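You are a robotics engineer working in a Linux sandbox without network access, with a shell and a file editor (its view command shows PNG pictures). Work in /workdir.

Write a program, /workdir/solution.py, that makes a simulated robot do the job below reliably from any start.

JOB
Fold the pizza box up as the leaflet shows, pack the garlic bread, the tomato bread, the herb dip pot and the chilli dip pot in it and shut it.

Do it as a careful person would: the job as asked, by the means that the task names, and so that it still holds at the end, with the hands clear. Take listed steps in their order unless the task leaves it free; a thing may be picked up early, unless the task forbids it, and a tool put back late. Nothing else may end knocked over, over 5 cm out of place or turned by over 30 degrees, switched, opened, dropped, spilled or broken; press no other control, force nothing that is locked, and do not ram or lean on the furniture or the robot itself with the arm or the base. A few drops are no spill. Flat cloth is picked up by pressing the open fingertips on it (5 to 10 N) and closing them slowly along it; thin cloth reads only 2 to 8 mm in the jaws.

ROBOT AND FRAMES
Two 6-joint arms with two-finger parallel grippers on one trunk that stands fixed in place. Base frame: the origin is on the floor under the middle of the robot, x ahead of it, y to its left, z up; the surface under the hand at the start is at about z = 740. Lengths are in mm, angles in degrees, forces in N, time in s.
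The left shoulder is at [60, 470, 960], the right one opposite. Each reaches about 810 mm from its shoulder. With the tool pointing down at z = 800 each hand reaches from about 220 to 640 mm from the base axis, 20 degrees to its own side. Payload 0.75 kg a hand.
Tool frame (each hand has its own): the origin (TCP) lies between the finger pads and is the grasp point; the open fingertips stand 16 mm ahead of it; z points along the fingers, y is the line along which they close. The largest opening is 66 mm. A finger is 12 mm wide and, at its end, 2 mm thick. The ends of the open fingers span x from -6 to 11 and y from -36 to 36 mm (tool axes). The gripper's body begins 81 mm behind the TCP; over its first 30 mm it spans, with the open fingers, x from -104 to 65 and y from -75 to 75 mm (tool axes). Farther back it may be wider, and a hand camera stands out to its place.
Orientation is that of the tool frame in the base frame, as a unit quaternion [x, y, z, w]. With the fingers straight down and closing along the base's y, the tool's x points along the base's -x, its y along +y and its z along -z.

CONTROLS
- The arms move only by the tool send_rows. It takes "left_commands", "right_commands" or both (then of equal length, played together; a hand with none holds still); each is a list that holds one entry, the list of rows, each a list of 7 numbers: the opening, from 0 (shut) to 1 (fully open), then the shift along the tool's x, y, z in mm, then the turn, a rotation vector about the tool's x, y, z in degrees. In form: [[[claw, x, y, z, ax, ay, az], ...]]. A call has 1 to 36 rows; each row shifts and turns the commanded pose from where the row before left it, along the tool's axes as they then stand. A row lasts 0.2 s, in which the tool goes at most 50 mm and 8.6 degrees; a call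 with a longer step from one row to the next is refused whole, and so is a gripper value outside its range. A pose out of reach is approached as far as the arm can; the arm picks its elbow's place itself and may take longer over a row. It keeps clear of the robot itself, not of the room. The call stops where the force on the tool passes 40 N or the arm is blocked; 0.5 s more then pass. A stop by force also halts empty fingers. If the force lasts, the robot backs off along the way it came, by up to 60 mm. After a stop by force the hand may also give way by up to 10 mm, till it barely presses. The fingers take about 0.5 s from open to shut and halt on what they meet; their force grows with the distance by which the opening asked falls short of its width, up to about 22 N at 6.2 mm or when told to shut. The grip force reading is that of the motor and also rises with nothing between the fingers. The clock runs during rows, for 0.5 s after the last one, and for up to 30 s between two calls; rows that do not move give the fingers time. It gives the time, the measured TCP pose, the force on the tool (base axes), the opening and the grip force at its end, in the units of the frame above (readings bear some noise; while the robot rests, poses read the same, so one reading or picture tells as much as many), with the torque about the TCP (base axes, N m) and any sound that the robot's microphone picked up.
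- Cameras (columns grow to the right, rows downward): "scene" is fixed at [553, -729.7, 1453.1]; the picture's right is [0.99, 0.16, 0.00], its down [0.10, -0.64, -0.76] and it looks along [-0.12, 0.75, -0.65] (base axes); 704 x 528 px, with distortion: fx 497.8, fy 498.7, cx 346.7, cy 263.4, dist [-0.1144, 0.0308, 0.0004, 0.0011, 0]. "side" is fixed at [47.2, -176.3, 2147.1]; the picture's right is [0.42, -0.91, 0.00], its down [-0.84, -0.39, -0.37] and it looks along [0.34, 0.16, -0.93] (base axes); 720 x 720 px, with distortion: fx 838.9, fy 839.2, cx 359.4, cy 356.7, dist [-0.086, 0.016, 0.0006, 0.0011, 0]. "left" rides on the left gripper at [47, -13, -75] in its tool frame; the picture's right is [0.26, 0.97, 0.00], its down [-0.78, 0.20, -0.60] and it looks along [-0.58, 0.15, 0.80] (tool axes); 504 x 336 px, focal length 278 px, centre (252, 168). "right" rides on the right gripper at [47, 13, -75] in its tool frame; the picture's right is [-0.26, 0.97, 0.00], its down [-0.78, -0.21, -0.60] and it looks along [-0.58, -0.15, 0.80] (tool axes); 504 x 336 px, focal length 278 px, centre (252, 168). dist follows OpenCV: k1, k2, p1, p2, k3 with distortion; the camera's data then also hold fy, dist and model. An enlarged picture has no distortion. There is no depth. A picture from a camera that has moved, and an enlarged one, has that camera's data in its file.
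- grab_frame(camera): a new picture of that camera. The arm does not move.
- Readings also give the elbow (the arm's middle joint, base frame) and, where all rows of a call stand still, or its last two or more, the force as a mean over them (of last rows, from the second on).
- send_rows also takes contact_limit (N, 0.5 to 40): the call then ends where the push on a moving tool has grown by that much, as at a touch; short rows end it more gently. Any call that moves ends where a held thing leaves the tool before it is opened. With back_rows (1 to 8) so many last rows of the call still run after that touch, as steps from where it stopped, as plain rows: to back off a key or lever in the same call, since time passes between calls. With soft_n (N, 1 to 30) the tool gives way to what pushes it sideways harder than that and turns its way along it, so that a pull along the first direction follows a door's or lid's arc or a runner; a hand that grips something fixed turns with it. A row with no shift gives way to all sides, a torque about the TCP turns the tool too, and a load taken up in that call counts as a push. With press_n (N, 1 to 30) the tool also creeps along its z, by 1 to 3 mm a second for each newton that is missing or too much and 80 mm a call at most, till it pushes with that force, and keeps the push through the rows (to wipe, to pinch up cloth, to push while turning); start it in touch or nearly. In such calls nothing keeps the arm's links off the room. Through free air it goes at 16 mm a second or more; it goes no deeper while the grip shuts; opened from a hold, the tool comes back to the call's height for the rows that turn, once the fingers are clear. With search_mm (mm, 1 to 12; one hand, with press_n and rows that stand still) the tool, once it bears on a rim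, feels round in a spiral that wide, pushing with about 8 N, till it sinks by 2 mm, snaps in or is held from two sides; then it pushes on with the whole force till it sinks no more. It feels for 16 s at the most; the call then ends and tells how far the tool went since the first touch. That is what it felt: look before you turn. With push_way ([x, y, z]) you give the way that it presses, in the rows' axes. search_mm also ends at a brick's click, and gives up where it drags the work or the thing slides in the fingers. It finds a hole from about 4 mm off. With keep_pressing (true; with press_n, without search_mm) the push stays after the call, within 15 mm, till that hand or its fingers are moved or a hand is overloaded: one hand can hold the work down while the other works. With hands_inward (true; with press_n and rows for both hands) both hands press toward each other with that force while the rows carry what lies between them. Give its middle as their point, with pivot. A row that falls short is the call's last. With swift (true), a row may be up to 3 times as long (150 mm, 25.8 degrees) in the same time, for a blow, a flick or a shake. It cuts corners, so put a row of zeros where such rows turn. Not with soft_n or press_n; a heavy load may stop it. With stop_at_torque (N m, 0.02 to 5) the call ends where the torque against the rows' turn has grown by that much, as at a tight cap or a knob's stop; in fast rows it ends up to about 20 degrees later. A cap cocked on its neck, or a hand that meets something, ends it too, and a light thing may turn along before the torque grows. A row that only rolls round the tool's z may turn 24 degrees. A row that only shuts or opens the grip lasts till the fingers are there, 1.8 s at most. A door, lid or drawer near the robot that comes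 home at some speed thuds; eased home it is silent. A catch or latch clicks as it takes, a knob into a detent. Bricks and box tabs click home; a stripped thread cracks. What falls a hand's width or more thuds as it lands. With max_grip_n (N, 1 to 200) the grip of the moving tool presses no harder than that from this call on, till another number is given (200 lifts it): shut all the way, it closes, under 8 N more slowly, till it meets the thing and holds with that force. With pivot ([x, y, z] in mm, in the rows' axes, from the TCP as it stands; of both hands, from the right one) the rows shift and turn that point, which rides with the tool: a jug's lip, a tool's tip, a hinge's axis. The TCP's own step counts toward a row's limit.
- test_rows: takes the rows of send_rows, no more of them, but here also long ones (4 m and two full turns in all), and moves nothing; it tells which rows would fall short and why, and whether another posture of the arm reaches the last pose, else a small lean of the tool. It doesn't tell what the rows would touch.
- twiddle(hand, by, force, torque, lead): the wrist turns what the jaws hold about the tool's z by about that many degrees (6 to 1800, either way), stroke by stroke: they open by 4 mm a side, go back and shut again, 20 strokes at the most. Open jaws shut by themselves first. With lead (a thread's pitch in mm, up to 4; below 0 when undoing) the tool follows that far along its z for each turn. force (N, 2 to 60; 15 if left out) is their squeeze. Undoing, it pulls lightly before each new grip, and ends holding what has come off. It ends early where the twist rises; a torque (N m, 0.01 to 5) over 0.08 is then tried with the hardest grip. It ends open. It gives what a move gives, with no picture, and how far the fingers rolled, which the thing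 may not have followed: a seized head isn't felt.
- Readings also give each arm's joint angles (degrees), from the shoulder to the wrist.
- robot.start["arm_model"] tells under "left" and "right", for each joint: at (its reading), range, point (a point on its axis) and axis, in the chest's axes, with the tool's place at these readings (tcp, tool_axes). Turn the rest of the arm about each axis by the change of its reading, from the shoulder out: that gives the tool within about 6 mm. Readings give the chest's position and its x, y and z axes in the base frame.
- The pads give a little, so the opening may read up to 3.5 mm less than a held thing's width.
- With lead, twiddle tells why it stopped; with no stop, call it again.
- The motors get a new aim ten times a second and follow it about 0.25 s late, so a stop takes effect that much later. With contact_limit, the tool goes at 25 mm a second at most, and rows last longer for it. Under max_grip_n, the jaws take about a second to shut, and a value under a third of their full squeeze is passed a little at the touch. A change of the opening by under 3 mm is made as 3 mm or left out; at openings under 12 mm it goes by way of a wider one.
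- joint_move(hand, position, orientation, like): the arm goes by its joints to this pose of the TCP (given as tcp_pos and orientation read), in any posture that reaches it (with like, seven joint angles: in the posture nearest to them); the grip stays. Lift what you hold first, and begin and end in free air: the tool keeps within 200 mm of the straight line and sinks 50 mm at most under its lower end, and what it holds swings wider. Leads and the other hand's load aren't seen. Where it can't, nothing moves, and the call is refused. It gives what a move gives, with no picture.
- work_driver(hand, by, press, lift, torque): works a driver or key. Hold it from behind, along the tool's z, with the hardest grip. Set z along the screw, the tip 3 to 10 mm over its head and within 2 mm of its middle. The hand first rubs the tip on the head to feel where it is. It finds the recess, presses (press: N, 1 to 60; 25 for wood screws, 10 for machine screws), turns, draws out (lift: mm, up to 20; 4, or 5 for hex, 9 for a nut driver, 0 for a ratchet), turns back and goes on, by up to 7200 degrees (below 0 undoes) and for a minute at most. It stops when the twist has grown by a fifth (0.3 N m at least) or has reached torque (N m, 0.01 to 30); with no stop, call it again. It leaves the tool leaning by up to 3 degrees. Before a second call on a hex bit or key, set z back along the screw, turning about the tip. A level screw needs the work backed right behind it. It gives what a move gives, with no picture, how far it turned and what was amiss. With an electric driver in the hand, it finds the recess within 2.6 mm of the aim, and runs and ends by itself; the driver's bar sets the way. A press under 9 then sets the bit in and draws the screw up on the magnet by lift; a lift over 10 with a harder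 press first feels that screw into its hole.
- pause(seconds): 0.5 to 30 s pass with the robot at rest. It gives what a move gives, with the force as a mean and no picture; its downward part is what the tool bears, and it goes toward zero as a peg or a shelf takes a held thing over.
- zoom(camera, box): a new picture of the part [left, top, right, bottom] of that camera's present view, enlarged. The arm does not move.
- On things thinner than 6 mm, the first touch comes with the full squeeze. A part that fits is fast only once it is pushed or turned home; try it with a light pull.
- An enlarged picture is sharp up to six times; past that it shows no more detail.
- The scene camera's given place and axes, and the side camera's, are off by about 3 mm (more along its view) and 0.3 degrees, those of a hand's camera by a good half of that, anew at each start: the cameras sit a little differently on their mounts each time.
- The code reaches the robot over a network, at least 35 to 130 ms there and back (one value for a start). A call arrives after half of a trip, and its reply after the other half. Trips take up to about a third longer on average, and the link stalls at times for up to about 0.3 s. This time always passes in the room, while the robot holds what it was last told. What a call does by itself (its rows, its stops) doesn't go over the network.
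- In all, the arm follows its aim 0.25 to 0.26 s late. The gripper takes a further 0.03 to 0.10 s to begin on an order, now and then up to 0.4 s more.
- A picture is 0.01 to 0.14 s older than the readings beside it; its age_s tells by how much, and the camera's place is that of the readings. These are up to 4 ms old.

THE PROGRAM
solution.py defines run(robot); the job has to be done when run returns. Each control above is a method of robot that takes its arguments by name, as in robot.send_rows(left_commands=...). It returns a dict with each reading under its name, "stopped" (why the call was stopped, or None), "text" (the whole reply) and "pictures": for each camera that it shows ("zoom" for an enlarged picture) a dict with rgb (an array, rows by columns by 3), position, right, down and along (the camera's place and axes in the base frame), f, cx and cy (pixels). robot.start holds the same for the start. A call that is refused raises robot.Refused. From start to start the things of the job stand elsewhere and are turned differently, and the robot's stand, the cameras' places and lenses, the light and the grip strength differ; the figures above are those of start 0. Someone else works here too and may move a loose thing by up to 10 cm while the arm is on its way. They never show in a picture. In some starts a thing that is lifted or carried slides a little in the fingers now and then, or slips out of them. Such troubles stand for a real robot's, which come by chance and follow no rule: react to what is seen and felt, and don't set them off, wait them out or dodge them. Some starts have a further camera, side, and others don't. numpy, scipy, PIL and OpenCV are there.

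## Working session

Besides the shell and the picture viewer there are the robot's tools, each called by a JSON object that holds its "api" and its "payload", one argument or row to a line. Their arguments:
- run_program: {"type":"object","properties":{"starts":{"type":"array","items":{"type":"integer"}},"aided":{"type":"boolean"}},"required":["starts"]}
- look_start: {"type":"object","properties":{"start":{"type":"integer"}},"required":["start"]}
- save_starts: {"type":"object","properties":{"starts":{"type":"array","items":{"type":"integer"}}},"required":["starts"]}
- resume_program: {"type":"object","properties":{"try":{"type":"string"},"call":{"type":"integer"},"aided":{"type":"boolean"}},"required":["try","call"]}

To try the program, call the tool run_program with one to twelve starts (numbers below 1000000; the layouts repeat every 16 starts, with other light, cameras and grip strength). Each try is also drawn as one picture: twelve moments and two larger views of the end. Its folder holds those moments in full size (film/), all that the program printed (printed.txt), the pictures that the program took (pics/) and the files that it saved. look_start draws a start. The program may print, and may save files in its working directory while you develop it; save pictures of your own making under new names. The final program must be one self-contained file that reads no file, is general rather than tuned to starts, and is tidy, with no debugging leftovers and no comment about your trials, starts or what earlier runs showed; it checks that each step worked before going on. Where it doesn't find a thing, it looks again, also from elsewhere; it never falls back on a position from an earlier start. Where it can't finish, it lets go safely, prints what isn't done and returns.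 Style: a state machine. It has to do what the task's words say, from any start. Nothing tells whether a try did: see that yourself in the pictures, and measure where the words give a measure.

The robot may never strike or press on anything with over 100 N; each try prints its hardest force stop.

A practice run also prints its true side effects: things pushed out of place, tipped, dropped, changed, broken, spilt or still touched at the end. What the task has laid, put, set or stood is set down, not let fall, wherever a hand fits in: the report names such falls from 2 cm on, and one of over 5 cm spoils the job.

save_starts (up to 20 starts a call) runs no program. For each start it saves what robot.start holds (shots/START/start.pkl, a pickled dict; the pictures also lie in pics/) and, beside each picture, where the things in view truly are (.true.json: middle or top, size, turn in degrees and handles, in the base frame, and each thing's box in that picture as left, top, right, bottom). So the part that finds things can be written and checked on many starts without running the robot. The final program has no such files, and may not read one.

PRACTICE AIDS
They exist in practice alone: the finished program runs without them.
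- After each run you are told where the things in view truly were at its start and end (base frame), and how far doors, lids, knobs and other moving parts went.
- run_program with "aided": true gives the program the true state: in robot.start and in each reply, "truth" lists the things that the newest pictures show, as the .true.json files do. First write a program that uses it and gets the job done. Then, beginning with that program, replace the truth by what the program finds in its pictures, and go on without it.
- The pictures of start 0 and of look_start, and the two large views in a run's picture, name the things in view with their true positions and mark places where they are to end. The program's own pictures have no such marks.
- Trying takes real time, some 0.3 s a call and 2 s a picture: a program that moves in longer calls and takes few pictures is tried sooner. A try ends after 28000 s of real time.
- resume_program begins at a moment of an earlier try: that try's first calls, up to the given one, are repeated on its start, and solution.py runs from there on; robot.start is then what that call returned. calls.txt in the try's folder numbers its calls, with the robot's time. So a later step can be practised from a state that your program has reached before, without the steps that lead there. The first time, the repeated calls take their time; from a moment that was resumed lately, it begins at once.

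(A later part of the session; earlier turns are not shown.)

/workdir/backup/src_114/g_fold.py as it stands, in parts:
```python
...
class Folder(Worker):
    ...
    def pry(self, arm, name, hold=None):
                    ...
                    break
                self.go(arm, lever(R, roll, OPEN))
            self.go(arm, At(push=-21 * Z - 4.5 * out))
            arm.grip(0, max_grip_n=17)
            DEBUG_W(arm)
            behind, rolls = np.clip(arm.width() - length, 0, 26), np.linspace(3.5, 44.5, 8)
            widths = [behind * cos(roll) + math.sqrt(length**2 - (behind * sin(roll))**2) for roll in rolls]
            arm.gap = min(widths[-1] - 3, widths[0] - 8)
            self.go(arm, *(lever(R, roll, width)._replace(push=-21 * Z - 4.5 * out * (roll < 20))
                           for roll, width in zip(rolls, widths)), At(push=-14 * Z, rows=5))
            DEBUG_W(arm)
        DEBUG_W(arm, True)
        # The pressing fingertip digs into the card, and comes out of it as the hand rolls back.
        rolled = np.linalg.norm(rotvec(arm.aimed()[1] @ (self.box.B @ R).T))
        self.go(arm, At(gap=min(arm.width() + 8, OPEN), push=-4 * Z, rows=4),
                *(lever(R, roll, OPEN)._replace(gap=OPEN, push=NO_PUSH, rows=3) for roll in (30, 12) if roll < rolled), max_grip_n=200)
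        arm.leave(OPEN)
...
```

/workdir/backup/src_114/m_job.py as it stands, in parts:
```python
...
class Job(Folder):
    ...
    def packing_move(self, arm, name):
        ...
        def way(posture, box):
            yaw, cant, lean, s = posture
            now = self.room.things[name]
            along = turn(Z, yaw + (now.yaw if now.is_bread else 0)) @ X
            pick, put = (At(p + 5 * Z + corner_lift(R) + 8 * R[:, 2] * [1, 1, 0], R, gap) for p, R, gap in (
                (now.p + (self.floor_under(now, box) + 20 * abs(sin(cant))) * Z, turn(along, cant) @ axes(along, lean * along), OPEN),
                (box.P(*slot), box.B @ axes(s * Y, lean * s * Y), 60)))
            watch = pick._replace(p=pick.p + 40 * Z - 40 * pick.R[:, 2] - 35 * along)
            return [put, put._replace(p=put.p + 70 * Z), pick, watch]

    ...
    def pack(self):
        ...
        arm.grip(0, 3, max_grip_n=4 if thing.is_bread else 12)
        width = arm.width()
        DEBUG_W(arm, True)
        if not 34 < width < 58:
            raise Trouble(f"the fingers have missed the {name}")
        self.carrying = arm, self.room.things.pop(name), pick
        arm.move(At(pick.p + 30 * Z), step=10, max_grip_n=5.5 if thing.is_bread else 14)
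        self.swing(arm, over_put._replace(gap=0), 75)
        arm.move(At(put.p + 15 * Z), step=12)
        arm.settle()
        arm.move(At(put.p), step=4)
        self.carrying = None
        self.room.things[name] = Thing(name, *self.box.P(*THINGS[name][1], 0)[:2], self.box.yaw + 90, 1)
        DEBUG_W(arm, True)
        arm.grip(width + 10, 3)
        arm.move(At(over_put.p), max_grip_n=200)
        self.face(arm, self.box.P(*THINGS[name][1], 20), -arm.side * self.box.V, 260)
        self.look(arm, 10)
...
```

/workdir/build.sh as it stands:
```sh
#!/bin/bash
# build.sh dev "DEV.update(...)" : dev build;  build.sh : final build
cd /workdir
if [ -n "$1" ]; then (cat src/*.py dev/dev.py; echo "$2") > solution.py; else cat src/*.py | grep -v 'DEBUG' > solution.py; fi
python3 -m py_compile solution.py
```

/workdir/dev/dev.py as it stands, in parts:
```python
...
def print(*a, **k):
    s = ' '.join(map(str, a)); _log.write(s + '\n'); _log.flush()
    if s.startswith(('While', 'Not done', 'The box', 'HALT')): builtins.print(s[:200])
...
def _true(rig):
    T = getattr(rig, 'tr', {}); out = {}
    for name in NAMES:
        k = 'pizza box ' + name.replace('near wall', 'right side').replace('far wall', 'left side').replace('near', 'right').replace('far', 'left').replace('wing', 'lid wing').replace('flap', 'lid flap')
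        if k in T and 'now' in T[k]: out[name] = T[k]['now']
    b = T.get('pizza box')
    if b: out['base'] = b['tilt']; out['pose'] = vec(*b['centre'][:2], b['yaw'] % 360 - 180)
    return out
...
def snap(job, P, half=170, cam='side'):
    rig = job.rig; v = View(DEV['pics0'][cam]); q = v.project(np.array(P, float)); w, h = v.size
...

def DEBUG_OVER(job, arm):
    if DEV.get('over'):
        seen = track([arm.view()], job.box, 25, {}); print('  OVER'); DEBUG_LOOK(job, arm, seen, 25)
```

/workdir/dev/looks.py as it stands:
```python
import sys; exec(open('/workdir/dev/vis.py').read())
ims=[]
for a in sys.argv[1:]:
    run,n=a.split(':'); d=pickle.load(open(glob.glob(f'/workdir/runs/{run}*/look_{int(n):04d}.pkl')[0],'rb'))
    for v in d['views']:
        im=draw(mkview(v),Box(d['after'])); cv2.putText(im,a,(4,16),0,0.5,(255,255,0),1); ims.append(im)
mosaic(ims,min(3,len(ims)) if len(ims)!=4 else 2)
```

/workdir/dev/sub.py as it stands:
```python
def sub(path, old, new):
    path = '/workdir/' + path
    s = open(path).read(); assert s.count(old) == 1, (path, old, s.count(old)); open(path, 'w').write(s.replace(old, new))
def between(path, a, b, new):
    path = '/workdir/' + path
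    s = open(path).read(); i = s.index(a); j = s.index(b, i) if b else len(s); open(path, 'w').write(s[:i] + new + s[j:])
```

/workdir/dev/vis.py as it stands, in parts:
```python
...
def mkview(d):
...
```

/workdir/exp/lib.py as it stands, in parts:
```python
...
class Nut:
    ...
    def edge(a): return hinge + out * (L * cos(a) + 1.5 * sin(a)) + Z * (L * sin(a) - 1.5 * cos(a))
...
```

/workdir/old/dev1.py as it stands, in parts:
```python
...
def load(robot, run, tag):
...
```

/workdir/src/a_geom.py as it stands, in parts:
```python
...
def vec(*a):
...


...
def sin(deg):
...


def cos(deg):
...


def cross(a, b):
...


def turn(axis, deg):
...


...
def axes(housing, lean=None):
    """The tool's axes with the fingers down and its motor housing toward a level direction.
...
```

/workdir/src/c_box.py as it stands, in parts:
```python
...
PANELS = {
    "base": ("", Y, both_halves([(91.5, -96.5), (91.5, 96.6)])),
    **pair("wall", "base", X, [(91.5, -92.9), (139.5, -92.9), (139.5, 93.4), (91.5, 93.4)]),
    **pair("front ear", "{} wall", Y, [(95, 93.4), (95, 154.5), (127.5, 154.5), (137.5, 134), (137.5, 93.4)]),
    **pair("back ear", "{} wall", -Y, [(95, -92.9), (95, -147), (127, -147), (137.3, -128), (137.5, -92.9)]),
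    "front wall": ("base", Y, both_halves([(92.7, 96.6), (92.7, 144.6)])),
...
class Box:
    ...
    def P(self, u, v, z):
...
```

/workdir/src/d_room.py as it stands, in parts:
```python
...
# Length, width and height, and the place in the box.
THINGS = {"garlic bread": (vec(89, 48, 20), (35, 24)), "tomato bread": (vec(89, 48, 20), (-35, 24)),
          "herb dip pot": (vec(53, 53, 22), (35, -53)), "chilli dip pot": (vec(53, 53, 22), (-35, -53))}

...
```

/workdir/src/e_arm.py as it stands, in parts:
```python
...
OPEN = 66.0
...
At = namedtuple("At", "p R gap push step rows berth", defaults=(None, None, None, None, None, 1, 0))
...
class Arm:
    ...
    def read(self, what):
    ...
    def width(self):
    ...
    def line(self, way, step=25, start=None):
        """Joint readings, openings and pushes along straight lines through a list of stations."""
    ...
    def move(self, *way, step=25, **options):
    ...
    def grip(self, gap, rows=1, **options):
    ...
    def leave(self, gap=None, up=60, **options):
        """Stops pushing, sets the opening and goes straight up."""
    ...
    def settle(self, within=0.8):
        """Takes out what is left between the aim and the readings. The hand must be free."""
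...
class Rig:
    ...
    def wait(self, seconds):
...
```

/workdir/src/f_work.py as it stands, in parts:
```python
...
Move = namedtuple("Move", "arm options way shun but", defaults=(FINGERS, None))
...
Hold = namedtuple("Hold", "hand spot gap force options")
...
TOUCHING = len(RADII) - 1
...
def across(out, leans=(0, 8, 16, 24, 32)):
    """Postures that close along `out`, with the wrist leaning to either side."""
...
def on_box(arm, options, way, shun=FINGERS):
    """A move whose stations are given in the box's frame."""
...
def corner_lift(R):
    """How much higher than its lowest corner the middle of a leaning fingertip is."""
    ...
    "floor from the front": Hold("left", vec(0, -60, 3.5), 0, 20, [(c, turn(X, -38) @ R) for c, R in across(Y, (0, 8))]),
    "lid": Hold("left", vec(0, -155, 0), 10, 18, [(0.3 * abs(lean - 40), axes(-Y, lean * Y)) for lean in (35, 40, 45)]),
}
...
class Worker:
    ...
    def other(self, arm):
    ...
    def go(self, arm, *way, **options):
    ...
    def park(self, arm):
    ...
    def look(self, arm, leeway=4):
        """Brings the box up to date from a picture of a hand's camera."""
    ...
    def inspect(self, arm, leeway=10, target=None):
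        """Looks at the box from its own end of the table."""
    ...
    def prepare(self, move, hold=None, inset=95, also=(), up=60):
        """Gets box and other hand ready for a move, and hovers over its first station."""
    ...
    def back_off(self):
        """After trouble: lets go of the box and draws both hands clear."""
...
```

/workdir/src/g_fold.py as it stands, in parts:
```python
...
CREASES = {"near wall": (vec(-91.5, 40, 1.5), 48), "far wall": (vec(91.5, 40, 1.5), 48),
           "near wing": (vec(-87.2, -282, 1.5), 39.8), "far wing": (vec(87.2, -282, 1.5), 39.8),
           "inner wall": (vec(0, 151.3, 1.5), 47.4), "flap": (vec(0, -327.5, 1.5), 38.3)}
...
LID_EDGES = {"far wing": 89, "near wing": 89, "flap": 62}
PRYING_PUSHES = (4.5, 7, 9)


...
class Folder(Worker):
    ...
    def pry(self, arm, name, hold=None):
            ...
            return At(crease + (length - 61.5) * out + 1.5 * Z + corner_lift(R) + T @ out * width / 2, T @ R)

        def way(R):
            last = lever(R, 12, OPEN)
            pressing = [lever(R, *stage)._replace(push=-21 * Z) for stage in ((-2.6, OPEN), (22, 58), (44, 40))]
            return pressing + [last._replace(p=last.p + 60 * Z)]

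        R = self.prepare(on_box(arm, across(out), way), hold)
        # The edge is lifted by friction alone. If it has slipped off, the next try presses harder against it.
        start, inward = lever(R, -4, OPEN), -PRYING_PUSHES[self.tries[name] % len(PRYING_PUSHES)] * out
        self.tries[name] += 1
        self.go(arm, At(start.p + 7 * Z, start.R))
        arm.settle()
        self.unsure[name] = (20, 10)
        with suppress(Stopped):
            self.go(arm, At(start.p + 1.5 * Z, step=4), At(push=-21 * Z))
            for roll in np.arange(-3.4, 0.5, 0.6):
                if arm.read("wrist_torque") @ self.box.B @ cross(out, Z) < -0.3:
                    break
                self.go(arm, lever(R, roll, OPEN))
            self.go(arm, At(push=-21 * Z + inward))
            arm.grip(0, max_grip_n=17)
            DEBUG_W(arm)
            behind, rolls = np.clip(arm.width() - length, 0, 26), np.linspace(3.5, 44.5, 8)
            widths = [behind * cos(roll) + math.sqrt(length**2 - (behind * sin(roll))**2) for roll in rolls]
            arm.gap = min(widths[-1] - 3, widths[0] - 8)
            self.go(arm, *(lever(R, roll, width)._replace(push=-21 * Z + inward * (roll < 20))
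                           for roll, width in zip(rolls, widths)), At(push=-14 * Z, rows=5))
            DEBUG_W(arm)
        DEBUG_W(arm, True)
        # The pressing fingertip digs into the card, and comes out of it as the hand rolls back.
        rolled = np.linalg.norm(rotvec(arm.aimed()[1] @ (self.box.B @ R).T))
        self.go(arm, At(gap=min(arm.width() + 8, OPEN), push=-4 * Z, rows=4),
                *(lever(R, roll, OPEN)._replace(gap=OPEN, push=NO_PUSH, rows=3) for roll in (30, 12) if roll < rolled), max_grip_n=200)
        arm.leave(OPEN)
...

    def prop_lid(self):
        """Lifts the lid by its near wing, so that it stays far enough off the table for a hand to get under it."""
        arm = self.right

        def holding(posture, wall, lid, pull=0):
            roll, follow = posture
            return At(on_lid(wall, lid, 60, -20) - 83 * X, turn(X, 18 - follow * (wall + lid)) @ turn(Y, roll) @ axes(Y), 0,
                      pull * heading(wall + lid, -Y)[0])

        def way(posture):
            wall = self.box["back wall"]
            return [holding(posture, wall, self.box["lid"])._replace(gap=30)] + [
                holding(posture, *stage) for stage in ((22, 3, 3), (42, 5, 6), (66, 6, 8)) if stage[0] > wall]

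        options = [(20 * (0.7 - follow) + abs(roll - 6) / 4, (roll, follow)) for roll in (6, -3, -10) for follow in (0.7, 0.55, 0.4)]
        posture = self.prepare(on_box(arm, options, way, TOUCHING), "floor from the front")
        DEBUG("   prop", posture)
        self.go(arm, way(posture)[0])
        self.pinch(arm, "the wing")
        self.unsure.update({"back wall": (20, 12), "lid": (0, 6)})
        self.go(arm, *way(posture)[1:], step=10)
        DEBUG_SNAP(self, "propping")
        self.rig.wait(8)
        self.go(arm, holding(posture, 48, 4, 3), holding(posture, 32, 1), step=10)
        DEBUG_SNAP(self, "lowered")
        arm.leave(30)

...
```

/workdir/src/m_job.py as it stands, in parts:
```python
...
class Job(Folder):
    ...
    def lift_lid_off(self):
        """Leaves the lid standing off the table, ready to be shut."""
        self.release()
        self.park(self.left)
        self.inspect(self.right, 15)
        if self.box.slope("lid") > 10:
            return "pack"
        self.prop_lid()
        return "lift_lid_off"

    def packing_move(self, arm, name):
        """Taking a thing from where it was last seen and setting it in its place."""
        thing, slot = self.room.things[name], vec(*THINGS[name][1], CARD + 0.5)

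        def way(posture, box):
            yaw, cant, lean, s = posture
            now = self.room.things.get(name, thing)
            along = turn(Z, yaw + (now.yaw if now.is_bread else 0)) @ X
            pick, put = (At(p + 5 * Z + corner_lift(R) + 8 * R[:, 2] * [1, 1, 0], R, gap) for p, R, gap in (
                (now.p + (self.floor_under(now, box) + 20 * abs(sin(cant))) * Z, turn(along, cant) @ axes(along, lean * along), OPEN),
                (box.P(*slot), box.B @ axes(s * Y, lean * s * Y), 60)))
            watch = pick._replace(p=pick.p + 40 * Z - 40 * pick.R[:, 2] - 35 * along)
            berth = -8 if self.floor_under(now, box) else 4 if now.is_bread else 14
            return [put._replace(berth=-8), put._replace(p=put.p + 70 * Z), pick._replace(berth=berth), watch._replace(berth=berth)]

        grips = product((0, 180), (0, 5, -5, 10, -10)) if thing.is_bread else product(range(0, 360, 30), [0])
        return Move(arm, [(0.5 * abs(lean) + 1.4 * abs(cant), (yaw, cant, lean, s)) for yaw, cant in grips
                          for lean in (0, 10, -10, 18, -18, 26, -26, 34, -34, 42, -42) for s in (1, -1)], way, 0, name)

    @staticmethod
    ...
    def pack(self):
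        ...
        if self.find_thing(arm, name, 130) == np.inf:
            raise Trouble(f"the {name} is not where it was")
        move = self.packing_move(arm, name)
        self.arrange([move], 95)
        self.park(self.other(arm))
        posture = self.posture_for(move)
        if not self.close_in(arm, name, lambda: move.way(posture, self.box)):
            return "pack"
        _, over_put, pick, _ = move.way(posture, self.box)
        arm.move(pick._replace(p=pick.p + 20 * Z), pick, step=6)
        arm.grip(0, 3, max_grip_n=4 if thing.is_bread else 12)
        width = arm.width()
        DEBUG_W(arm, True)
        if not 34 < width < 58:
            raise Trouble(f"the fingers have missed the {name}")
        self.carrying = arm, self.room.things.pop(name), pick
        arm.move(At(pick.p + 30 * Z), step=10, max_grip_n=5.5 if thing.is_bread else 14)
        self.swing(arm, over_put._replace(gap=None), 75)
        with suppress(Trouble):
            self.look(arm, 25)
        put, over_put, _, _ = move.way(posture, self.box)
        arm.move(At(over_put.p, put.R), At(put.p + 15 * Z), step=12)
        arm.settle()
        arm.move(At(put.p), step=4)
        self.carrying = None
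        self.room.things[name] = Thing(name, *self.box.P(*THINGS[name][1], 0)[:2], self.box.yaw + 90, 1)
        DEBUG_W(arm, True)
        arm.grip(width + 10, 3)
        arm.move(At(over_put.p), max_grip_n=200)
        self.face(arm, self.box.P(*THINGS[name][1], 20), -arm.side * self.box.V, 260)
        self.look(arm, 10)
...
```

```bash
cd /workdir && cat $(ls -d runs/*_start178 | tail -1)/log.txt | cut -c1-150
```

```text
resume 114_start178 615
== fold_wings 615
   posture right 11 0
  look 617 r 1.00/30 [421.4 124.   -0.2] err [-4.6 -7.  -0.2] 
   w 60.5 47.7 47.7
  look 634 r 0.97/223 [420.9 124.   -0.1] err [-5.1 -7.  -0.1] nWg 0/0
== fold_wings 634
   posture right 11 0
  look 636 r 1.00/30 [421.4 124.   -0.2] err [-4.6 -7.  -0.2] 
   w 59.2 46.2 46.2
  look 652 r 0.97/223 [421.1 124.   -0.1] err [-3.9 -7.  -0.1] nWg 0/0
== fold_wings 652
   posture right 11 0
  look 654 r 1.00/30 [421.1 124.3  -0.2] err [-3.9 -6.7 -0.2] 
   w 57.0 47.7 47.7
  look 670 r 0.97/222 [420.9 123.8  -0.1] err [-4.1 -7.2 -0.1] nWg 0/0
== fold_wings 670
   posture right 11 0
  look 672 r 1.00/29 [421.1 124.1  -0.2] err [-3.9 -6.9 -0.2] 
   w 58.9 46.2 46.2
  look 688 r 0.97/211 [420.7 124.1  -0. ] err [-4.3 -6.9 -0. ] nWg 0/1
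== fold_wings 688
   posture right 11 0
  look 690 r 1.00/29 [421.  124.2  -0.1] err [-4.  -6.8 -0.1] 
   w 56.7 44.6 44.6
  look 706 r 0.97/208 [420.3 124.4   0.1] err [-4.7 -6.6  0.1] nWg 13/14
== fold_wings 706
   posture right 11 0
  look 708 r 1.00/23 [420.6 124.1   0.1] err [-4.4 -6.9  0.1] 
   w 56.7 45.0 45.0
  look 725 r 0.97/207 [420.3 124.2   0.2] err [-4.7 -6.8  0.2] nWg 32/32
== fold_wings 725
  look 727 r 1.00/22 [421.1 124.3  -0. ] err [-3.9 -6.7 -0. ] 
   w 2.2
  look 736 r 0.98/208 [418.9 122.   -0.2] err [-4.1 -7.  -0.2] nWg 61/60
== fold_wings 736
  look 738 r 1.00/25 [419.7 121.9  -0.5] err [-3.3 -7.1 -0.5] 
   miss [-2.5 -6.8 -5.3] F [-0.7  2.3  6.4]
  look 746 r 0.98/249 [418.4 121.9  -0.2] err [-4.6 -7.1 -0.2] nWg 101/100
== fold_wings 746
  look 748 r 1.00/31 [417.  122.3  -0.2] err [-6.  -6.7 -0.2] 
   w 2.2
  look 759 r 0.98/287 [418.1 122.5  -0.1] err [-4.9 -6.5 -0.1] flap 78/74
== fold_wings 759
== lift_lid_off 759
  look 763 r 0.96/316 [417.8 122.5  -0.1] err [-5.2 -6.5 -0.1] BW 3/2 lid -2/-1
  look 768 r 0.99/139 [418.1 122.7  -0.1] err [-4.9 -6.3 -0.1] 
   prop (-10, 0.4)
   pinch the wing 2.5
  snap 774 propping [422. 129.   1.] tip 0 fW 89 FW 89 IW 88 BW 72 lid -10 flap 74
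  snap 778 lowered [422. 130.   0.] tip 0 fW 89 FW 89 WT 92 IW 88 BW 27 lid 8
== lift_lid_off 779
  look 783 r 0.96/275 [416.6 123.1  -0.2] err [-5.4 -6.9 -0.2] BW 20/21 lid -0/-1
== pack 783
  thing 786 garl 464,460,163 s0.95 ([466.0, 466.0, 750.0], -105.0, 0)
  thing 788 garl 464,460,164 s0.91 ([466.0, 466.0, 750.0], -105.0, 0)
  thing 793 garl 462,460,165 s0.73 ([466.0, 466.0, 750.0], -105.0, 0)
   w 42.8
  look 798 l 0.97/28 [416.  124.1   0. ] err [-6.  -5.9  0. ] 
   w 40.0
  look 806 l 0.95/122 [416.4 123.5   0.1] err [-5.6 -6.5  0.1] 
  thing 807 garl 451,139,88 s0.76 ([456.0, 146.0, 753.0], -179.0, 0)
== pack 807
  thing 809 toma 669,411,166 s0.93 ([671.0, 419.0, 750.0], -102.0, 0)
  thing 811 toma 668,412,168 s0.87 ([671.0, 419.0, 750.0], -102.0, 0)
  thing 816 toma 668,412,168 s0.72 ([671.0, 419.0, 750.0], -102.0, 0)
   w 41.9
  look 821 l 0.45/28 [416.8 172.2  -0.6] err [-5.2 42.2 -0.6] 
   w 39.7
  look 830 l 0.84/114 [417.3 123.9  -0.1] err [-4.7 -6.1 -0.1] 
  thing 831 toma 381,143,89 s0.86 ([384.0, 153.0, 753.0], 0.0, 0)
== pack 831
  thing 834 herb 394,-300,0 s0.90 ([401.0, -296.0, 751.0], -76.0, 0)
slide [417.3 123.9  -0.1] to [375. 110.   0.]
  look 837 l 0.98/40 [417.2 124.9   0.1] err [-4.8 -5.1  0.1] 
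   pinch the front wall 8.7
  look 845 l 0.98/97 [375.7 109.    0.9] err [-4.3 -7.  -0.1] 
   posture right 10 13
  thing 848 herb 393,-300,0 s0.87 ([401.0, -296.0, 751.0], -76.0, 0)
  thing 853 herb 393,-300,0 s0.83 ([401.0, -296.0, 751.0], -76.0, 0)
   w 48.4
  look 858 r 0.94/15 [375.8 111.    0.8] err [-4.2 -5.  -0.2] 
   w 48.4
  look 867 r 0.97/177 [375.9 107.9   0.4] err [-5.1 -6.1 -0.6] 
  thing 868 herb 409,55,0 s0.69 ([414.0, 57.0, 754.0], -166.0, 0)
== pack 868
  thing 870 chil 580,-290,0 s0.88 ([588.0, -284.0, 751.0], -108.0, 0)
   posture right 11 5
  thing 872 chil 582,-288,0 s0.89 ([588.0, -284.0, 751.0], -108.0, 0)
  thing 877 chil 582,-288,0 s0.82 ([588.0, -284.0, 751.0], -108.0, 0)
   w 48.7
  look 882 r 0.66/19 [376.1 102.1   0. ] err [ -4.9 -11.9  -1. ] 
   w 48.4
  look 891 r 0.98/195 [375.  106.8   0.4] err [-4.  -6.2 -0.6] 
  thing 892 chil 336,46,0 s0.90 ([340.0, 47.0, 754.0], -107.0, 0)
== pack 892
HALT
```

```bash
cd /workdir && python3 - <<'E'
import glob,pickle
for f in sorted(glob.glob('runs/121_start178/look_*.pkl'))[-12:]:
    d=pickle.load(open(f,'rb')); T=d['true']; print(f[-8:-4], T.get('near back ear'), T.get('far back ear'), 'est', d['after'][3+5:3+7].round())
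print()
for r in sorted(glob.glob('runs/110_start*')):
    fs=sorted(glob.glob(r+'/look_*.pkl')); v=[]
    for f in fs[-16:]:
        T=pickle.load(open(f,'rb'))['true']
        if 'near back ear' in T and 'far back ear' in T: v.append((T['near back ear'],T['far back ear']))
    print(r, min(a for a,b in v), min(b for a,b in v))
for r in sorted(glob.glob('runs/114_start*')):
    fs=sorted(glob.glob(r+'/look_*.pkl')); v=[pickle.load(open(f,'rb'))['after'][8:10] for f in fs[-16:]]
    print(r, round(min(a for a,b in v)), round(min(b for a,b in v)))
E
python3 dev/looks.py 121_start178:798 121_start178:821 121_start178:858 121_start178:882 118_start183:627 118_start183:660
```

```text
0768 88.9 88.8 est [90. 87.]
0783 88.9 None est [89. 87.]
0798 88.9 88.8 est [89. 88.]
0806 None None est [89. 88.]
0821 88.9 88.8 est [89. 88.]
0830 None None est [90. 88.]
0837 88.9 88.8 est [90. 88.]
0845 None None est [90. 89.]
0858 88.9 88.8 est [90. 89.]
0867 88.9 79.3 est [89. 89.]
0882 88.9 79.3 est [89. 89.]
0891 79.4 79.3 est [88. 89.]

runs/110_start161 89.5 87.1
runs/110_start162 89.5 83.3
runs/110_start163 89.7 77.8
runs/110_start165 86.2 88.6
runs/110_start167 88.5 86.3
runs/110_start168 88.8 87.7
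runs/110_start169 89.1 88.7
runs/110_start170 89.5 83.2
runs/110_start171 90.1 89.0
runs/110_start173 89.9 81.8
runs/110_start174 89.7 89.2
runs/110_start175 88.6 77.8
runs/114_start176 90 89
runs/114_start177 88 83
runs/114_start178 86 86
runs/114_start179 87 88
runs/114_start180 85 88
runs/114_start181 86 90
runs/114_start182 85 84
runs/114_start183 89 82
runs/114_start184 88 90
runs/114_start185 90 91
runs/114_start188 85 85
runs/114_start190 88 84
```

View /tmp/a.png

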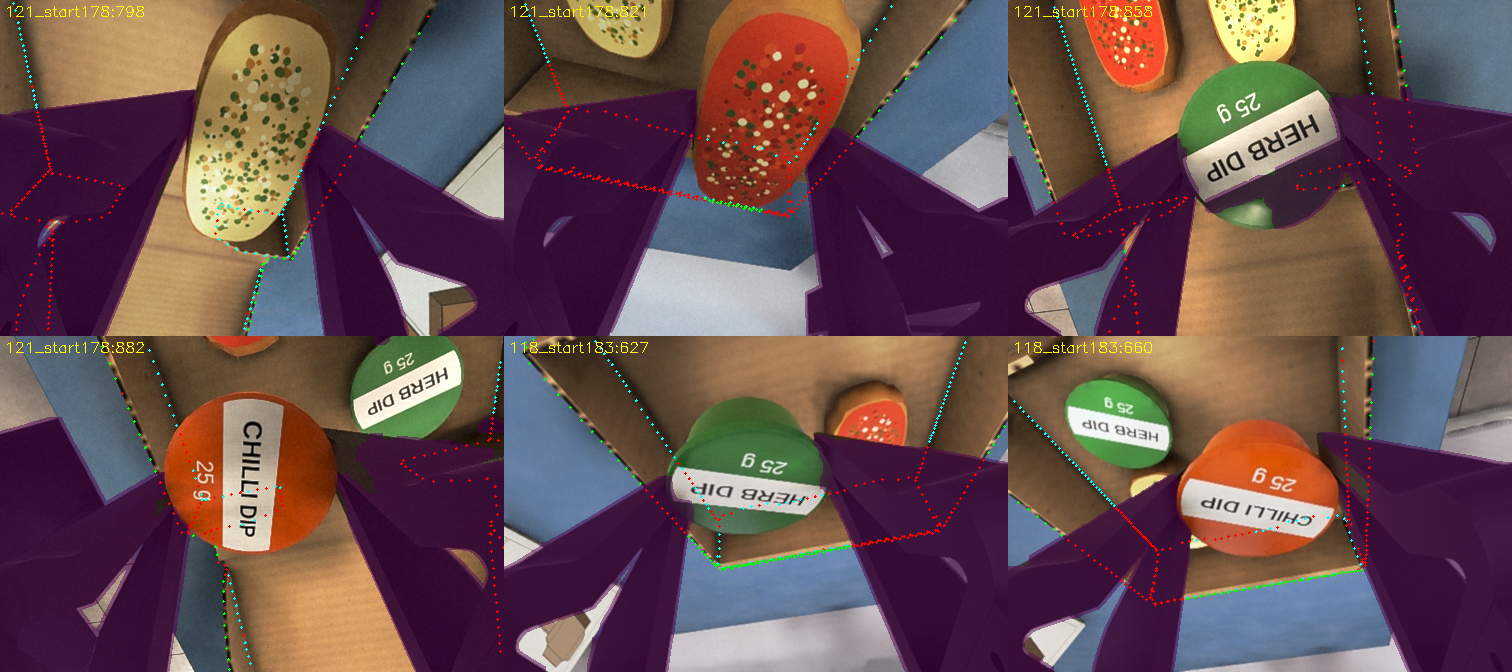

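```bash
cd /workdir && python3 - <<'E'
exec(open('dev/sub.py').read())
sub('src/m_job.py', "            now = self.room.things.get(name, thing)\n", "            now = self.room.things[name]\n")
sub('src/m_job.py', '''        _, over_put, pick, _ = move.way(posture, self.box)
''', '''        pick = move.way(posture, self.box)[2]
''')
sub('src/m_job.py', '''        with suppress(Trouble):
            self.look(arm, 25)
        put, over_put, _, _ = move.way(posture, self.box)
        arm.move(At(over_put.p, put.R), At(put.p + 15 * Z), step=12)
''', '''        arm.move(At(put.p + 15 * Z), step=12)
''')
sub('src/m_job.py', '''        self.carrying = arm, self.room.things.pop(name), pick
''', '''        # The hand may have nudged the box on its way down.
        with suppress(Trouble):
            self.inspect(self.other(arm), 25)
        self.park(self.other(arm))
        put, over_put, _, _ = move.way(posture, self.box)
        self.carrying = arm, self.room.things.pop(name), pick
''')
sub('src/m_job.py', '''        return Move(arm, [(0.5 * abs(lean) + 1.4 * abs(cant), (yaw, cant, lean, s)) for yaw, cant in grips
                          for lean in (0, 10, -10, 18, -18, 26, -26, 34, -34, 42, -42) for s in (1, -1)], way, 0, name)
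''', '''        # Fingers that lean farther would bear on the front wall or bend an ear back.
        leans = (0, 10, -10, 18, -18, 26, -26) + ((34, -34) if thing.is_bread else ())
        return Move(arm, [(0.5 * abs(lean) + 1.4 * abs(cant), (yaw, cant, lean, s)) for yaw, cant in grips
                          for lean in leans for s in (1, -1)], way, 0, name)
''')
sub('src/d_room.py', '''(35, 24)), "tomato bread": (vec(89, 48, 20), (-35, 24)),''', '''(35, 27)), "tomato bread": (vec(89, 48, 20), (-35, 27)),''')
sub('src/d_room.py', '''(35, -53)), "chilli dip pot": (vec(53, 53, 22), (-35, -53))}''', '''(35, -50)), "chilli dip pot": (vec(53, 53, 22), (-35, -50))}''')
s=open('dev/dev.py').read(); open('dev/dev.py','w').write(s[:s.index('\ndef DEBUG_OVER')])
E
cat > /tmp/exp1.py <<'E'
def pry_x(self, arm, name, hold, grip=17, down=21, inward=4.5, top=7.5, span=61.5, torque=-0.3, wait=0, rows=1, lean=None, along=0):
    (crease, length), out = CREASES[name], PANELS[name][1]; line = []; G = min(span + 4.5, OPEN); crease = crease + along * Y
    def lever(R, roll, width):
        T = turn(cross(out, Z), roll)
        return At(crease + (length - span) * out + 1.5 * Z + corner_lift(R) + T @ out * width / 2, T @ R, None)
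    def way(R):
        last = lever(R, 12, G)
        pressing = [lever(R, *stage)._replace(push=-21 * Z) for stage in ((-2.6, G), (22, 58), (44, 40))]
        return pressing + [last._replace(p=last.p + 60 * Z)]
    def say():
        snap(self, self.box.P(*(crease + 10 * out)), 60, 'scene'); return _true(self.rig)
    R = self.prepare(on_box(arm, across(out) if lean is None else [(0, turn(out, lean) @ axes(s * cross(out, Z))) for s in (1, -1)], way), hold)
    start = lever(R, -4, G)
    self.go(arm, At(start.p + 7 * Z, start.R, G))
    arm.settle(); a = w = None
    with suppress(Stopped):
        self.go(arm, At(start.p + 1.5 * Z, step=4), At(push=-down * Z))
        for roll in np.arange(-3.4, 0.5, 0.6):
            if arm.read("wrist_torque") @ self.box.B @ cross(out, Z) < torque:
                break
            self.go(arm, lever(R, roll, G))
        self.go(arm, At(push=-down * Z - inward * out))
        arm.grip(0, max_grip_n=grip); w = (round(roll, 1), arm.width(), float(arm.read('finger_force')))
        if wait: self.rig.wait(wait)
        behind, rolls = np.clip(arm.width() - length, 0, 26), np.linspace(3.5, top * (1.53 / (1 + (arm.width() - length) / length)), 2 if top < 12 else 8)
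        widths = [behind * cos(roll) + math.sqrt(length**2 - (behind * sin(roll))**2) for roll in rolls]
        arm.gap = widths[0] - 10.5
        self.go(arm, *[lever(R, roll, width)._replace(push=-down * Z - inward * out * (roll < 20), rows=rows) for roll, width in zip(rolls, widths)]); a = say().get(name)
    try:
        self.go(arm, At(gap=min(arm.width() + 8, OPEN), push=-4 * Z, rows=4), max_grip_n=200); arm.leave(OPEN)
    except Stopped: self.back_off()
    T = say()
    print('RES', w, 'peak', a, 'rest', T.get(name), end=' ') if 0 else line.append(f"{w} peak {a} rest {T.get(name)}")
    return line[0]
E
./build.sh dev "$(cat /tmp/exp1.py)
def exp(job):
    for rep in range(3):
        for V in (dict(), dict(grip=200), dict(torque=-1.2), dict(span=50), dict(wait=1.5), dict(lean=16), dict(rows=4)):
            try: print('RES', V, pry_x(job, job.right, 'near wing', 'lid', **V))
            except Trouble as t: print('RES', V, t); job.recover()
DEV.update(resume=('114_start178',615), exp=exp)"
```

```text
(no output)
```

{"api": "resume_program", "payload": {
  "try": "114_start178",
  "call": 615,
  "aided": true
}}

```text
start 178: the program ran to its end; ended at 2004 s after 453 calls; force stops 0; side effects: pizza lid is still touched; picture: runs/122_start178/film.png
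truly, at the start (base frame, mm): pizza box middle [411.0, 154.0, 741.0], turned 159.0 degrees; garlic bread middle [466.0, 466.0, 750.0], turned -105.0 degrees; pizza box inside top [410.0, 153.0, 743.0], turned 159.0 degrees; tomato bread middle [671.0, 419.0, 750.0], turned -102.0 degrees; herb dip pot middle [401.0, -296.0, 751.0], turned -76.0 degrees; chilli dip pot middle [588.0, -284.0, 751.0], turned -108.0 degrees; pizza box lid middle [328.0, -67.0, 741.0], turned to 0.0 degrees (shut 90.0, open 0.0); pizza box left lid wing middle [426.0, -107.0, 741.0], turned to 0.0 degrees (shut 90.0, open 0.0); pizza box back wall middle [369.0, 41.0, 741.0], turned to -0.0 degrees (shut 90.0, open 0.0); pizza box right lid wing middle [228.0, -33.0, 741.0], turned to 0.0 degrees (shut 90.0, open 0.0); pizza box lid flap middle [289.0, -171.0, 741.0], turned to 0.0 degrees (shut 90.0, open 0.0); pizza box left back ear middle [477.0, 1.0, 741.0], turned to 0.0 degrees (shut 90.0, open 0.0); pizza box right back ear middle [261.0, 82.0, 741.0], turned to 0.0 degrees (shut 90.0, open 0.0); pizza box right front ear middle [346.0, 309.0, 741.0], turned to -0.0 degrees (shut 90.0, open 0.0); pizza box right side middle [303.0, 195.0, 741.0], turned to 0.0 degrees (shut 90.0, open 0.0); pizza box front wall middle [453.0, 267.0, 741.0], turned to -0.0 degrees (shut 90.0, open 0.0)
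truly, at the end (base frame, mm): pizza box middle [404.0, 132.0, 748.0], turned -179.0 degrees; garlic bread middle [466.0, 466.0, 750.0], turned -105.0 degrees; pizza box inside top [404.0, 130.0, 749.0], turned -179.0 degrees; tomato bread middle [671.0, 419.0, 750.0], turned -102.0 degrees; herb dip pot middle [401.0, -296.0, 751.0], turned -76.0 degrees; chilli dip pot middle [588.0, -284.0, 751.0], turned -108.0 degrees; pizza box back wall middle [405.0, 11.0, 741.0], turned to 3.6 degrees (shut 90.0, open 0.0); pizza box left back ear middle [470.0, 38.0, 766.0], turned to 88.5 degrees (shut 90.0, open 0.0); pizza box right back ear middle [340.0, 36.0, 766.0], turned to 88.7 degrees (shut 90.0, open 0.0); pizza box lid middle [407.0, -104.0, 741.0], turned to 0.1 degrees (shut 90.0, open 0.0); pizza box right lid wing middle [301.0, -108.0, 744.0], turned to 7.1 degrees (shut 90.0, open 0.0); pizza box left lid wing middle [490.0, -106.0, 760.0], turned to 102.4 degrees (shut 90.0, open 0.0); pizza box lid flap middle [408.0, -212.0, 751.0], turned to 29.3 degrees (shut 90.0, open 0.0); pizza box left side middle [496.0, 132.0, 772.0], turned to 89.0 degrees (shut 90.0, open 0.0); pizza box right side middle [312.0, 129.0, 772.0], turned to 89.0 degrees (shut 90.0, open 0.0); pump barrel middle [355.0, -382.0, 794.0], turned -90.0 degrees
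truly, parts that move: pizza box lid turns from 90 (shut) to 0 (open) degrees: 0 at the start, -1.8 to 0.2 on the way, 0.1 at the end; pizza box left lid wing turns from 90 (shut) to 0 (open) degrees: 0 at the start, 0 to 102.8 on the way, 102.4 at the end; pizza box back wall turns from 90 (shut) to 0 (open) degrees: -0 at the start, -0 to 4.2 on the way, 3.6 at the end; pizza box right lid wing turns from 90 (shut) to 0 (open) degrees: 0 at the start, 0 to 22.2 on the way, 7.1 at the end; pizza box lid flap turns from 90 (shut) to 0 (open) degrees: 0 at the start, 0 to 29.9 on the way, 29.3 at the end; pizza box left back ear turns from 90 (shut) to 0 (open) degrees: 0 at the start, 0 to 89.1 on the way, 88.5 at the end; pizza box right back ear turns from 90 (shut) to 0 (open) degrees: 0 at the start, 0 to 89.1 on the way, 88.7 at the end; pizza box right front ear turns from 90 (shut) to 0 (open) degrees: -0 at the start, -0 to 89.6 on the way, 89.6 at the end
HALT
```

```bash
cd /workdir && grep 'RES\|STOP' $(ls -d runs/*_start178 | tail -1)/log.txt | sed 's/np.float64//' | cut -c1-120
```

```text
RES {} ((-1.0), 58.6, 15.5) peak 0.3 rest 0.4
RES {'grip': 200} ((-1.0), 56.1, 20.8) peak 14.5 rest 0.6
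RES {'torque': -1.2} ((0.2), 60.8, 15.0) peak 1.7 rest 1.6
RES {'span': 50} ((-1.6), 47.4, 16.1) peak 16.2 rest 1.8
RES {'wait': 1.5} ((-1.6), 58.9, 15.8) peak 16.8 rest 2.4
RES {'lean': 16} ((-1.0), 60.5, 16.1) peak 15.0 rest 2.6
RES {'rows': 4} ((-1.0), 58.6, 15.8) peak 16.8 rest 3.5
RES {} ((-1.0), 59.2, 16.2) peak 18.2 rest 3.6
RES {'grip': 200} ((-1.0), 56.7, 21.2) peak 18.4 rest 4.5
RES {'torque': -1.2} ((0.2), 58.3, 15.9) peak 16.7 rest 4.5
RES {'span': 50} the box does not look as expected
RES {'wait': 1.5} ((-1.0), 60.5, 16.1) peak 18.8 rest 4.6
RES {'lean': 16} ((-1.0), 59.2, 16.8) peak 18.0 rest 6.0
RES {'rows': 4} ((-1.0), 58.3, 15.2) peak 20.3 rest 5.5
RES {} ((-1.6), 59.5, 15.8) peak 21.0 rest 6.0
RES {'grip': 200} ((-1.0), 57.0, 21.1) peak 20.5 rest 6.4
RES {'torque': -1.2} ((0.2), 59.2, 14.1) peak 18.7 rest 6.6
RES {'span': 50} ((-2.2), 45.9, 15.5) peak 22.2 rest 6.8
RES {'wait': 1.5} ((-1.0), 58.6, 15.6) peak 21.5 rest 6.9
RES {'lean': 16} ((-1.0), 57.7, 15.6) peak 21.4 rest 7.0
RES {'rows': 4} ((-1.0), 59.2, 15.0) peak 21.7 rest 7.1
```

```bash
cd /workdir && sed -i 's/lean=None, along=0)/lean=None, along=0, back=0)/; s/        self.go(arm, At(push=-down \* Z - inward \* out))/        self.go(arm, lever(R, roll - 0.6 - back, G)._replace(push=-down * Z - inward * out))/; s/w = (round(roll, 1), arm.width(), float(arm.read(.finger_force.)))/w = (round(float(roll), 1), arm.width(), float(arm.read("finger_force")), round(float(arm.read("wrist_torque") @ self.box.B @ cross(out, Z)), 2))/' /tmp/exp1.py && grep -n "back\b" /tmp/exp1.py | cut -c1-160; ./build.sh dev "$(cat /tmp/exp1.py)
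def exp(job):
    for rep in range(3):
        for V in (dict(back=0.7, top=6.5), dict(top=6.5), dict(back=1.4, top=6.5)):
            try: print('RES', V, pry_x(job, job.right, 'near wing', 'lid', **V))
            except Trouble as t: print('RES', V, t); job.recover()
DEV.update(resume=('114_start178',615), exp=exp)"
```

```text
1:def pry_x(self, arm, name, hold, grip=17, down=21, inward=4.5, top=7.5, span=61.5, torque=-0.3, wait=0, rows=1, lean=None, along=0, back=0):
22:        self.go(arm, lever(R, roll - 0.6 - back, G)._replace(push=-down * Z - inward * out))
```

{"api": "resume_program", "payload": {
  "try": "114_start178",
  "call": 615,
  "aided": true
}}

```text
start 178: the program ran to its end; ended at 1607 s after 184 calls; force stops 1, the hardest at 40 N; side effects: pizza lid is still touched; picture: runs/123_start178/film.png
truly, at the start (base frame, mm): pizza box middle [411.0, 154.0, 741.0], turned 159.0 degrees; garlic bread middle [466.0, 466.0, 750.0], turned -105.0 degrees; pizza box inside top [410.0, 153.0, 743.0], turned 159.0 degrees; tomato bread middle [671.0, 419.0, 750.0], turned -102.0 degrees; herb dip pot middle [401.0, -296.0, 751.0], turned -76.0 degrees; chilli dip pot middle [588.0, -284.0, 751.0], turned -108.0 degrees; pizza box lid middle [328.0, -67.0, 741.0], turned to 0.0 degrees (shut 90.0, open 0.0); pizza box left lid wing middle [426.0, -107.0, 741.0], turned to 0.0 degrees (shut 90.0, open 0.0); pizza box back wall middle [369.0, 41.0, 741.0], turned to -0.0 degrees (shut 90.0, open 0.0); pizza box right lid wing middle [228.0, -33.0, 741.0], turned to 0.0 degrees (shut 90.0, open 0.0); pizza box lid flap middle [289.0, -171.0, 741.0], turned to 0.0 degrees (shut 90.0, open 0.0); pizza box left back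 ear middle [477.0, 1.0, 741.0], turned to 0.0 degrees (shut 90.0, open 0.0); pizza box right back ear middle [261.0, 82.0, 741.0], turned to 0.0 degrees (shut 90.0, open 0.0); pizza box right front ear middle [346.0, 309.0, 741.0], turned to -0.0 degrees (shut 90.0, open 0.0); pizza box right side middle [303.0, 195.0, 741.0], turned to 0.0 degrees (shut 90.0, open 0.0); pizza box front wall middle [453.0, 267.0, 741.0], turned to -0.0 degrees (shut 90.0, open 0.0)
truly, at the end (base frame, mm): pizza box middle [404.0, 129.0, 744.0], turned -179.0 degrees; garlic bread middle [466.0, 466.0, 750.0], turned -105.0 degrees; pizza box inside top [404.0, 128.0, 746.0], turned -179.0 degrees; tomato bread middle [671.0, 419.0, 750.0], turned -102.0 degrees; herb dip pot middle [401.0, -296.0, 751.0], turned -76.0 degrees; chilli dip pot middle [588.0, -284.0, 751.0], turned -108.0 degrees; pizza box back wall middle [406.0, 9.0, 741.0], turned to 1.6 degrees (shut 90.0, open 0.0); pizza box lid middle [407.0, -107.0, 741.0], turned to 0.1 degrees (shut 90.0, open 0.0); pizza box left back ear middle [470.0, 36.0, 766.0], turned to 88.8 degrees (shut 90.0, open 0.0); pizza box right back ear middle [341.0, 34.0, 766.0], turned to 89.0 degrees (shut 90.0, open 0.0); pizza box right lid wing middle [302.0, -111.0, 743.0], turned to 4.3 degrees (shut 90.0, open 0.0); pizza box left lid wing middle [490.0, -109.0, 760.0], turned to 102.5 degrees (shut 90.0, open 0.0); pizza box lid flap middle [409.0, -215.0, 751.0], turned to 29.4 degrees (shut 90.0, open 0.0); pizza box left side middle [496.0, 130.0, 769.0], turned to 89.3 degrees (shut 90.0, open 0.0); pizza box right side middle [312.0, 127.0, 769.0], turned to 89.3 degrees (shut 90.0, open 0.0); pump barrel middle [355.0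, -382.0, 794.0], turned -90.0 degrees
truly, parts that move: pizza box lid turns from 90 (shut) to 0 (open) degrees: 0 at the start, -1.7 to 0.2 on the way, 0.1 at the end; pizza box left lid wing turns from 90 (shut) to 0 (open) degrees: 0 at the start, 0 to 102.8 on the way, 102.5 at the end; pizza box back wall turns from 90 (shut) to 0 (open) degrees: -0 at the start, -0 to 1.8 on the way, 1.6 at the end; pizza box right lid wing turns from 90 (shut) to 0 (open) degrees: 0 at the start, 0 to 18.5 on the way, 4.3 at the end; pizza box lid flap turns from 90 (shut) to 0 (open) degrees: 0 at the start, 0 to 29.9 on the way, 29.4 at the end; pizza box left back ear turns from 90 (shut) to 0 (open) degrees: 0 at the start, 0 to 89.1 on the way, 88.8 at the end; pizza box right back ear turns from 90 (shut) to 0 (open) degrees: 0 at the start, 0 to 89.1 on the way, 89 at the end; pizza box right front ear turns from 90 (shut) to 0 (open) degrees: -0 at the start, -0 to -0 on the way, -0 at the end
HALT
```

```bash
cd /workdir && grep 'RES\|STOP' $(ls -d runs/*_start178 | tail -1)/log.txt | sed 's/np.float64//' | cut -c1-120
```

```text
RES {'back': 0.7, 'top': 6.5} (-1.6, 52.4, 16.0, 0.21) peak 15.0 rest 0.8
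RES {'top': 6.5} (-1.0, 59.5, 16.3, -0.64) peak 13.9 rest 1.3
RES {'back': 1.4, 'top': 6.5} (-1.0, 51.1, 16.9, 0.21) peak 16.1 rest 1.7
RES {'back': 0.7, 'top': 6.5} (-1.0, 57.4, 13.7, 0.23) peak 15.5 rest 2.4
RES {'top': 6.5} (-1.0, 58.6, 15.2, -0.7) peak 15.0 rest 3.1
RES {'back': 1.4, 'top': 6.5} (-1.6, 47.1, 15.7, 0.26) peak 18.5 rest 3.5
  STOP 738 send_rows stopped in row 1 (right hand): the force on the tool passed its limit at 40 N 
RES {'back': 0.7, 'top': 6.5} None peak None rest 2.7
RES {'top': 6.5} (-1.0, 57.0, 15.3, -0.6) peak 16.3 rest 4.1
RES {'back': 1.4, 'top': 6.5} (-0.4, 54.2, 14.7, -0.34) peak 18.2 rest 4.3
```

```bash
cd /workdir && python3 - <<'E'
exec(open('dev/sub.py').read())
between('src/g_fold.py', "        # The edge is lifted by friction alone.", "        self.go(arm, At(start.p + 7 * Z, start.R))", '''        dip, grip = PRYING_WAYS[self.tries[name] % len(PRYING_WAYS) if self.box[name] < 4 else 0]
        self.tries[name] += 1
        start, level = lever(R, -4, OPEN), -4
''')
sub('src/g_fold.py', '''            for roll in np.arange(-3.4, 0.5, 0.6):
                if arm.read("wrist_torque") @ self.box.B @ cross(out, Z) < -0.3:
                    break
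                self.go(arm, lever(R, roll, OPEN))
            self.go(arm, At(push=-21 * Z + inward))
            arm.grip(0, max_grip_n=17)
''', '''            while level < 0 and arm.read("wrist_torque") @ self.box.B @ cross(out, Z) > -0.3:
                level += 0.6
                self.go(arm, lever(R, level, OPEN))
            self.go(arm, lever(R, level - dip, OPEN)._replace(push=-21 * Z - 4.5 * out))
            arm.grip(0, max_grip_n=grip)
''')
sub('src/g_fold.py', "push=-21 * Z + inward * (roll < 20))", "push=-21 * Z - 4.5 * out * (roll < 20))")
sub('src/g_fold.py', "PRYING_PUSHES = (4.5, 7, 9)\n", '''# Only friction lifts a flat panel's edge. If it slips off, the outer finger dips lower or the grip is harder.
PRYING_WAYS = ((0, 17), (0.7, 17), (0, 200))
''')
sub('src/f_work.py', '''    "lid": Hold(''', '''    "far wall": Hold("left", vec(91.5, -45, 49), 30, 16, across(Y, (0, 8))),
    "lid": Hold(''')
sub('src/g_fold.py', "    def prop_lid(self):", "    def prop_lid(self, hold):")
sub('src/g_fold.py', '''posture = self.prepare(on_box(arm, options, way, TOUCHING), "floor from the front")''', "posture = self.prepare(on_box(arm, options, way, TOUCHING), hold)")
sub('src/m_job.py', "self.prop_lid()", 'self.prop_lid("far wall" if self.packed else "floor from the front")')
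E
sed -n 33,72p src/g_fold.py | cut -c1-170
./build.sh dev "
def exp(job):
    state = 'fold_wings'
    job.tries['near wing'] = 1
    def go(state, until):
        while state != until:
            print('==', state, job.rig.n)
            try: state = getattr(job, state)()
            except Trouble as t: print('trouble', t); job.recover()
    go('fold_wings', 'swing_lid')
    tell(job, 'packed', None, (0, -50, 30), 200, ('side', 'scene'))
    job.box = job.box.folded({'near wing': 80})
    go('swing_lid', 'done')
DEV.update(resume=('114_start178',615), exp=exp)"
```

```text
    def pry(self, arm, name, hold=None):
        """Lifts a flat panel a little: one finger presses behind its crease, the other levers its edge up."""
        (crease, length), out = CREASES[name], PANELS[name][1]

        def lever(R, roll, width):
            T = turn(cross(out, Z), roll)
            return At(crease + (length - 61.5) * out + 1.5 * Z + corner_lift(R) + T @ out * width / 2, T @ R)

        def way(R):
            last = lever(R, 12, OPEN)
            pressing = [lever(R, *stage)._replace(push=-21 * Z) for stage in ((-2.6, OPEN), (22, 58), (44, 40))]
            return pressing + [last._replace(p=last.p + 60 * Z)]

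        R = self.prepare(on_box(arm, across(out), way), hold)
        dip, grip = PRYING_WAYS[self.tries[name] % len(PRYING_WAYS) if self.box[name] < 4 else 0]
        self.tries[name] += 1
        start, level = lever(R, -4, OPEN), -4
        self.go(arm, At(start.p + 7 * Z, start.R))
        arm.settle()
        self.unsure[name] = (20, 10)
        with suppress(Stopped):
            self.go(arm, At(start.p + 1.5 * Z, step=4), At(push=-21 * Z))
            while level < 0 and arm.read("wrist_torque") @ self.box.B @ cross(out, Z) > -0.3:
                level += 0.6
                self.go(arm, lever(R, level, OPEN))
            self.go(arm, lever(R, level - dip, OPEN)._replace(push=-21 * Z - 4.5 * out))
            arm.grip(0, max_grip_n=grip)
            DEBUG_W(arm)
            behind, rolls = np.clip(arm.width() - length, 0, 26), np.linspace(3.5, 44.5, 8)
            widths = [behind * cos(roll) + math.sqrt(length**2 - (behind * sin(roll))**2) for roll in rolls]
            arm.gap = min(widths[-1] - 3, widths[0] - 8)
            self.go(arm, *(lever(R, roll, width)._replace(push=-21 * Z - 4.5 * out * (roll < 20))
                           for roll, width in zip(rolls, widths)), At(push=-14 * Z, rows=5))
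            DEBUG_W(arm)
        DEBUG_W(arm, True)
        # The pressing fingertip digs into the card, and comes out of it as the hand rolls back.
        rolled = np.linalg.norm(rotvec(arm.aimed()[1] @ (self.box.B @ R).T))
        self.go(arm, At(gap=min(arm.width() + 8, OPEN), push=-4 * Z, rows=4),
                *(lever(R, roll, OPEN)._replace(gap=OPEN, push=NO_PUSH, rows=3) for roll in (30, 12) if roll < rolled), max_grip_n=200)
        arm.leave(OPEN)
```

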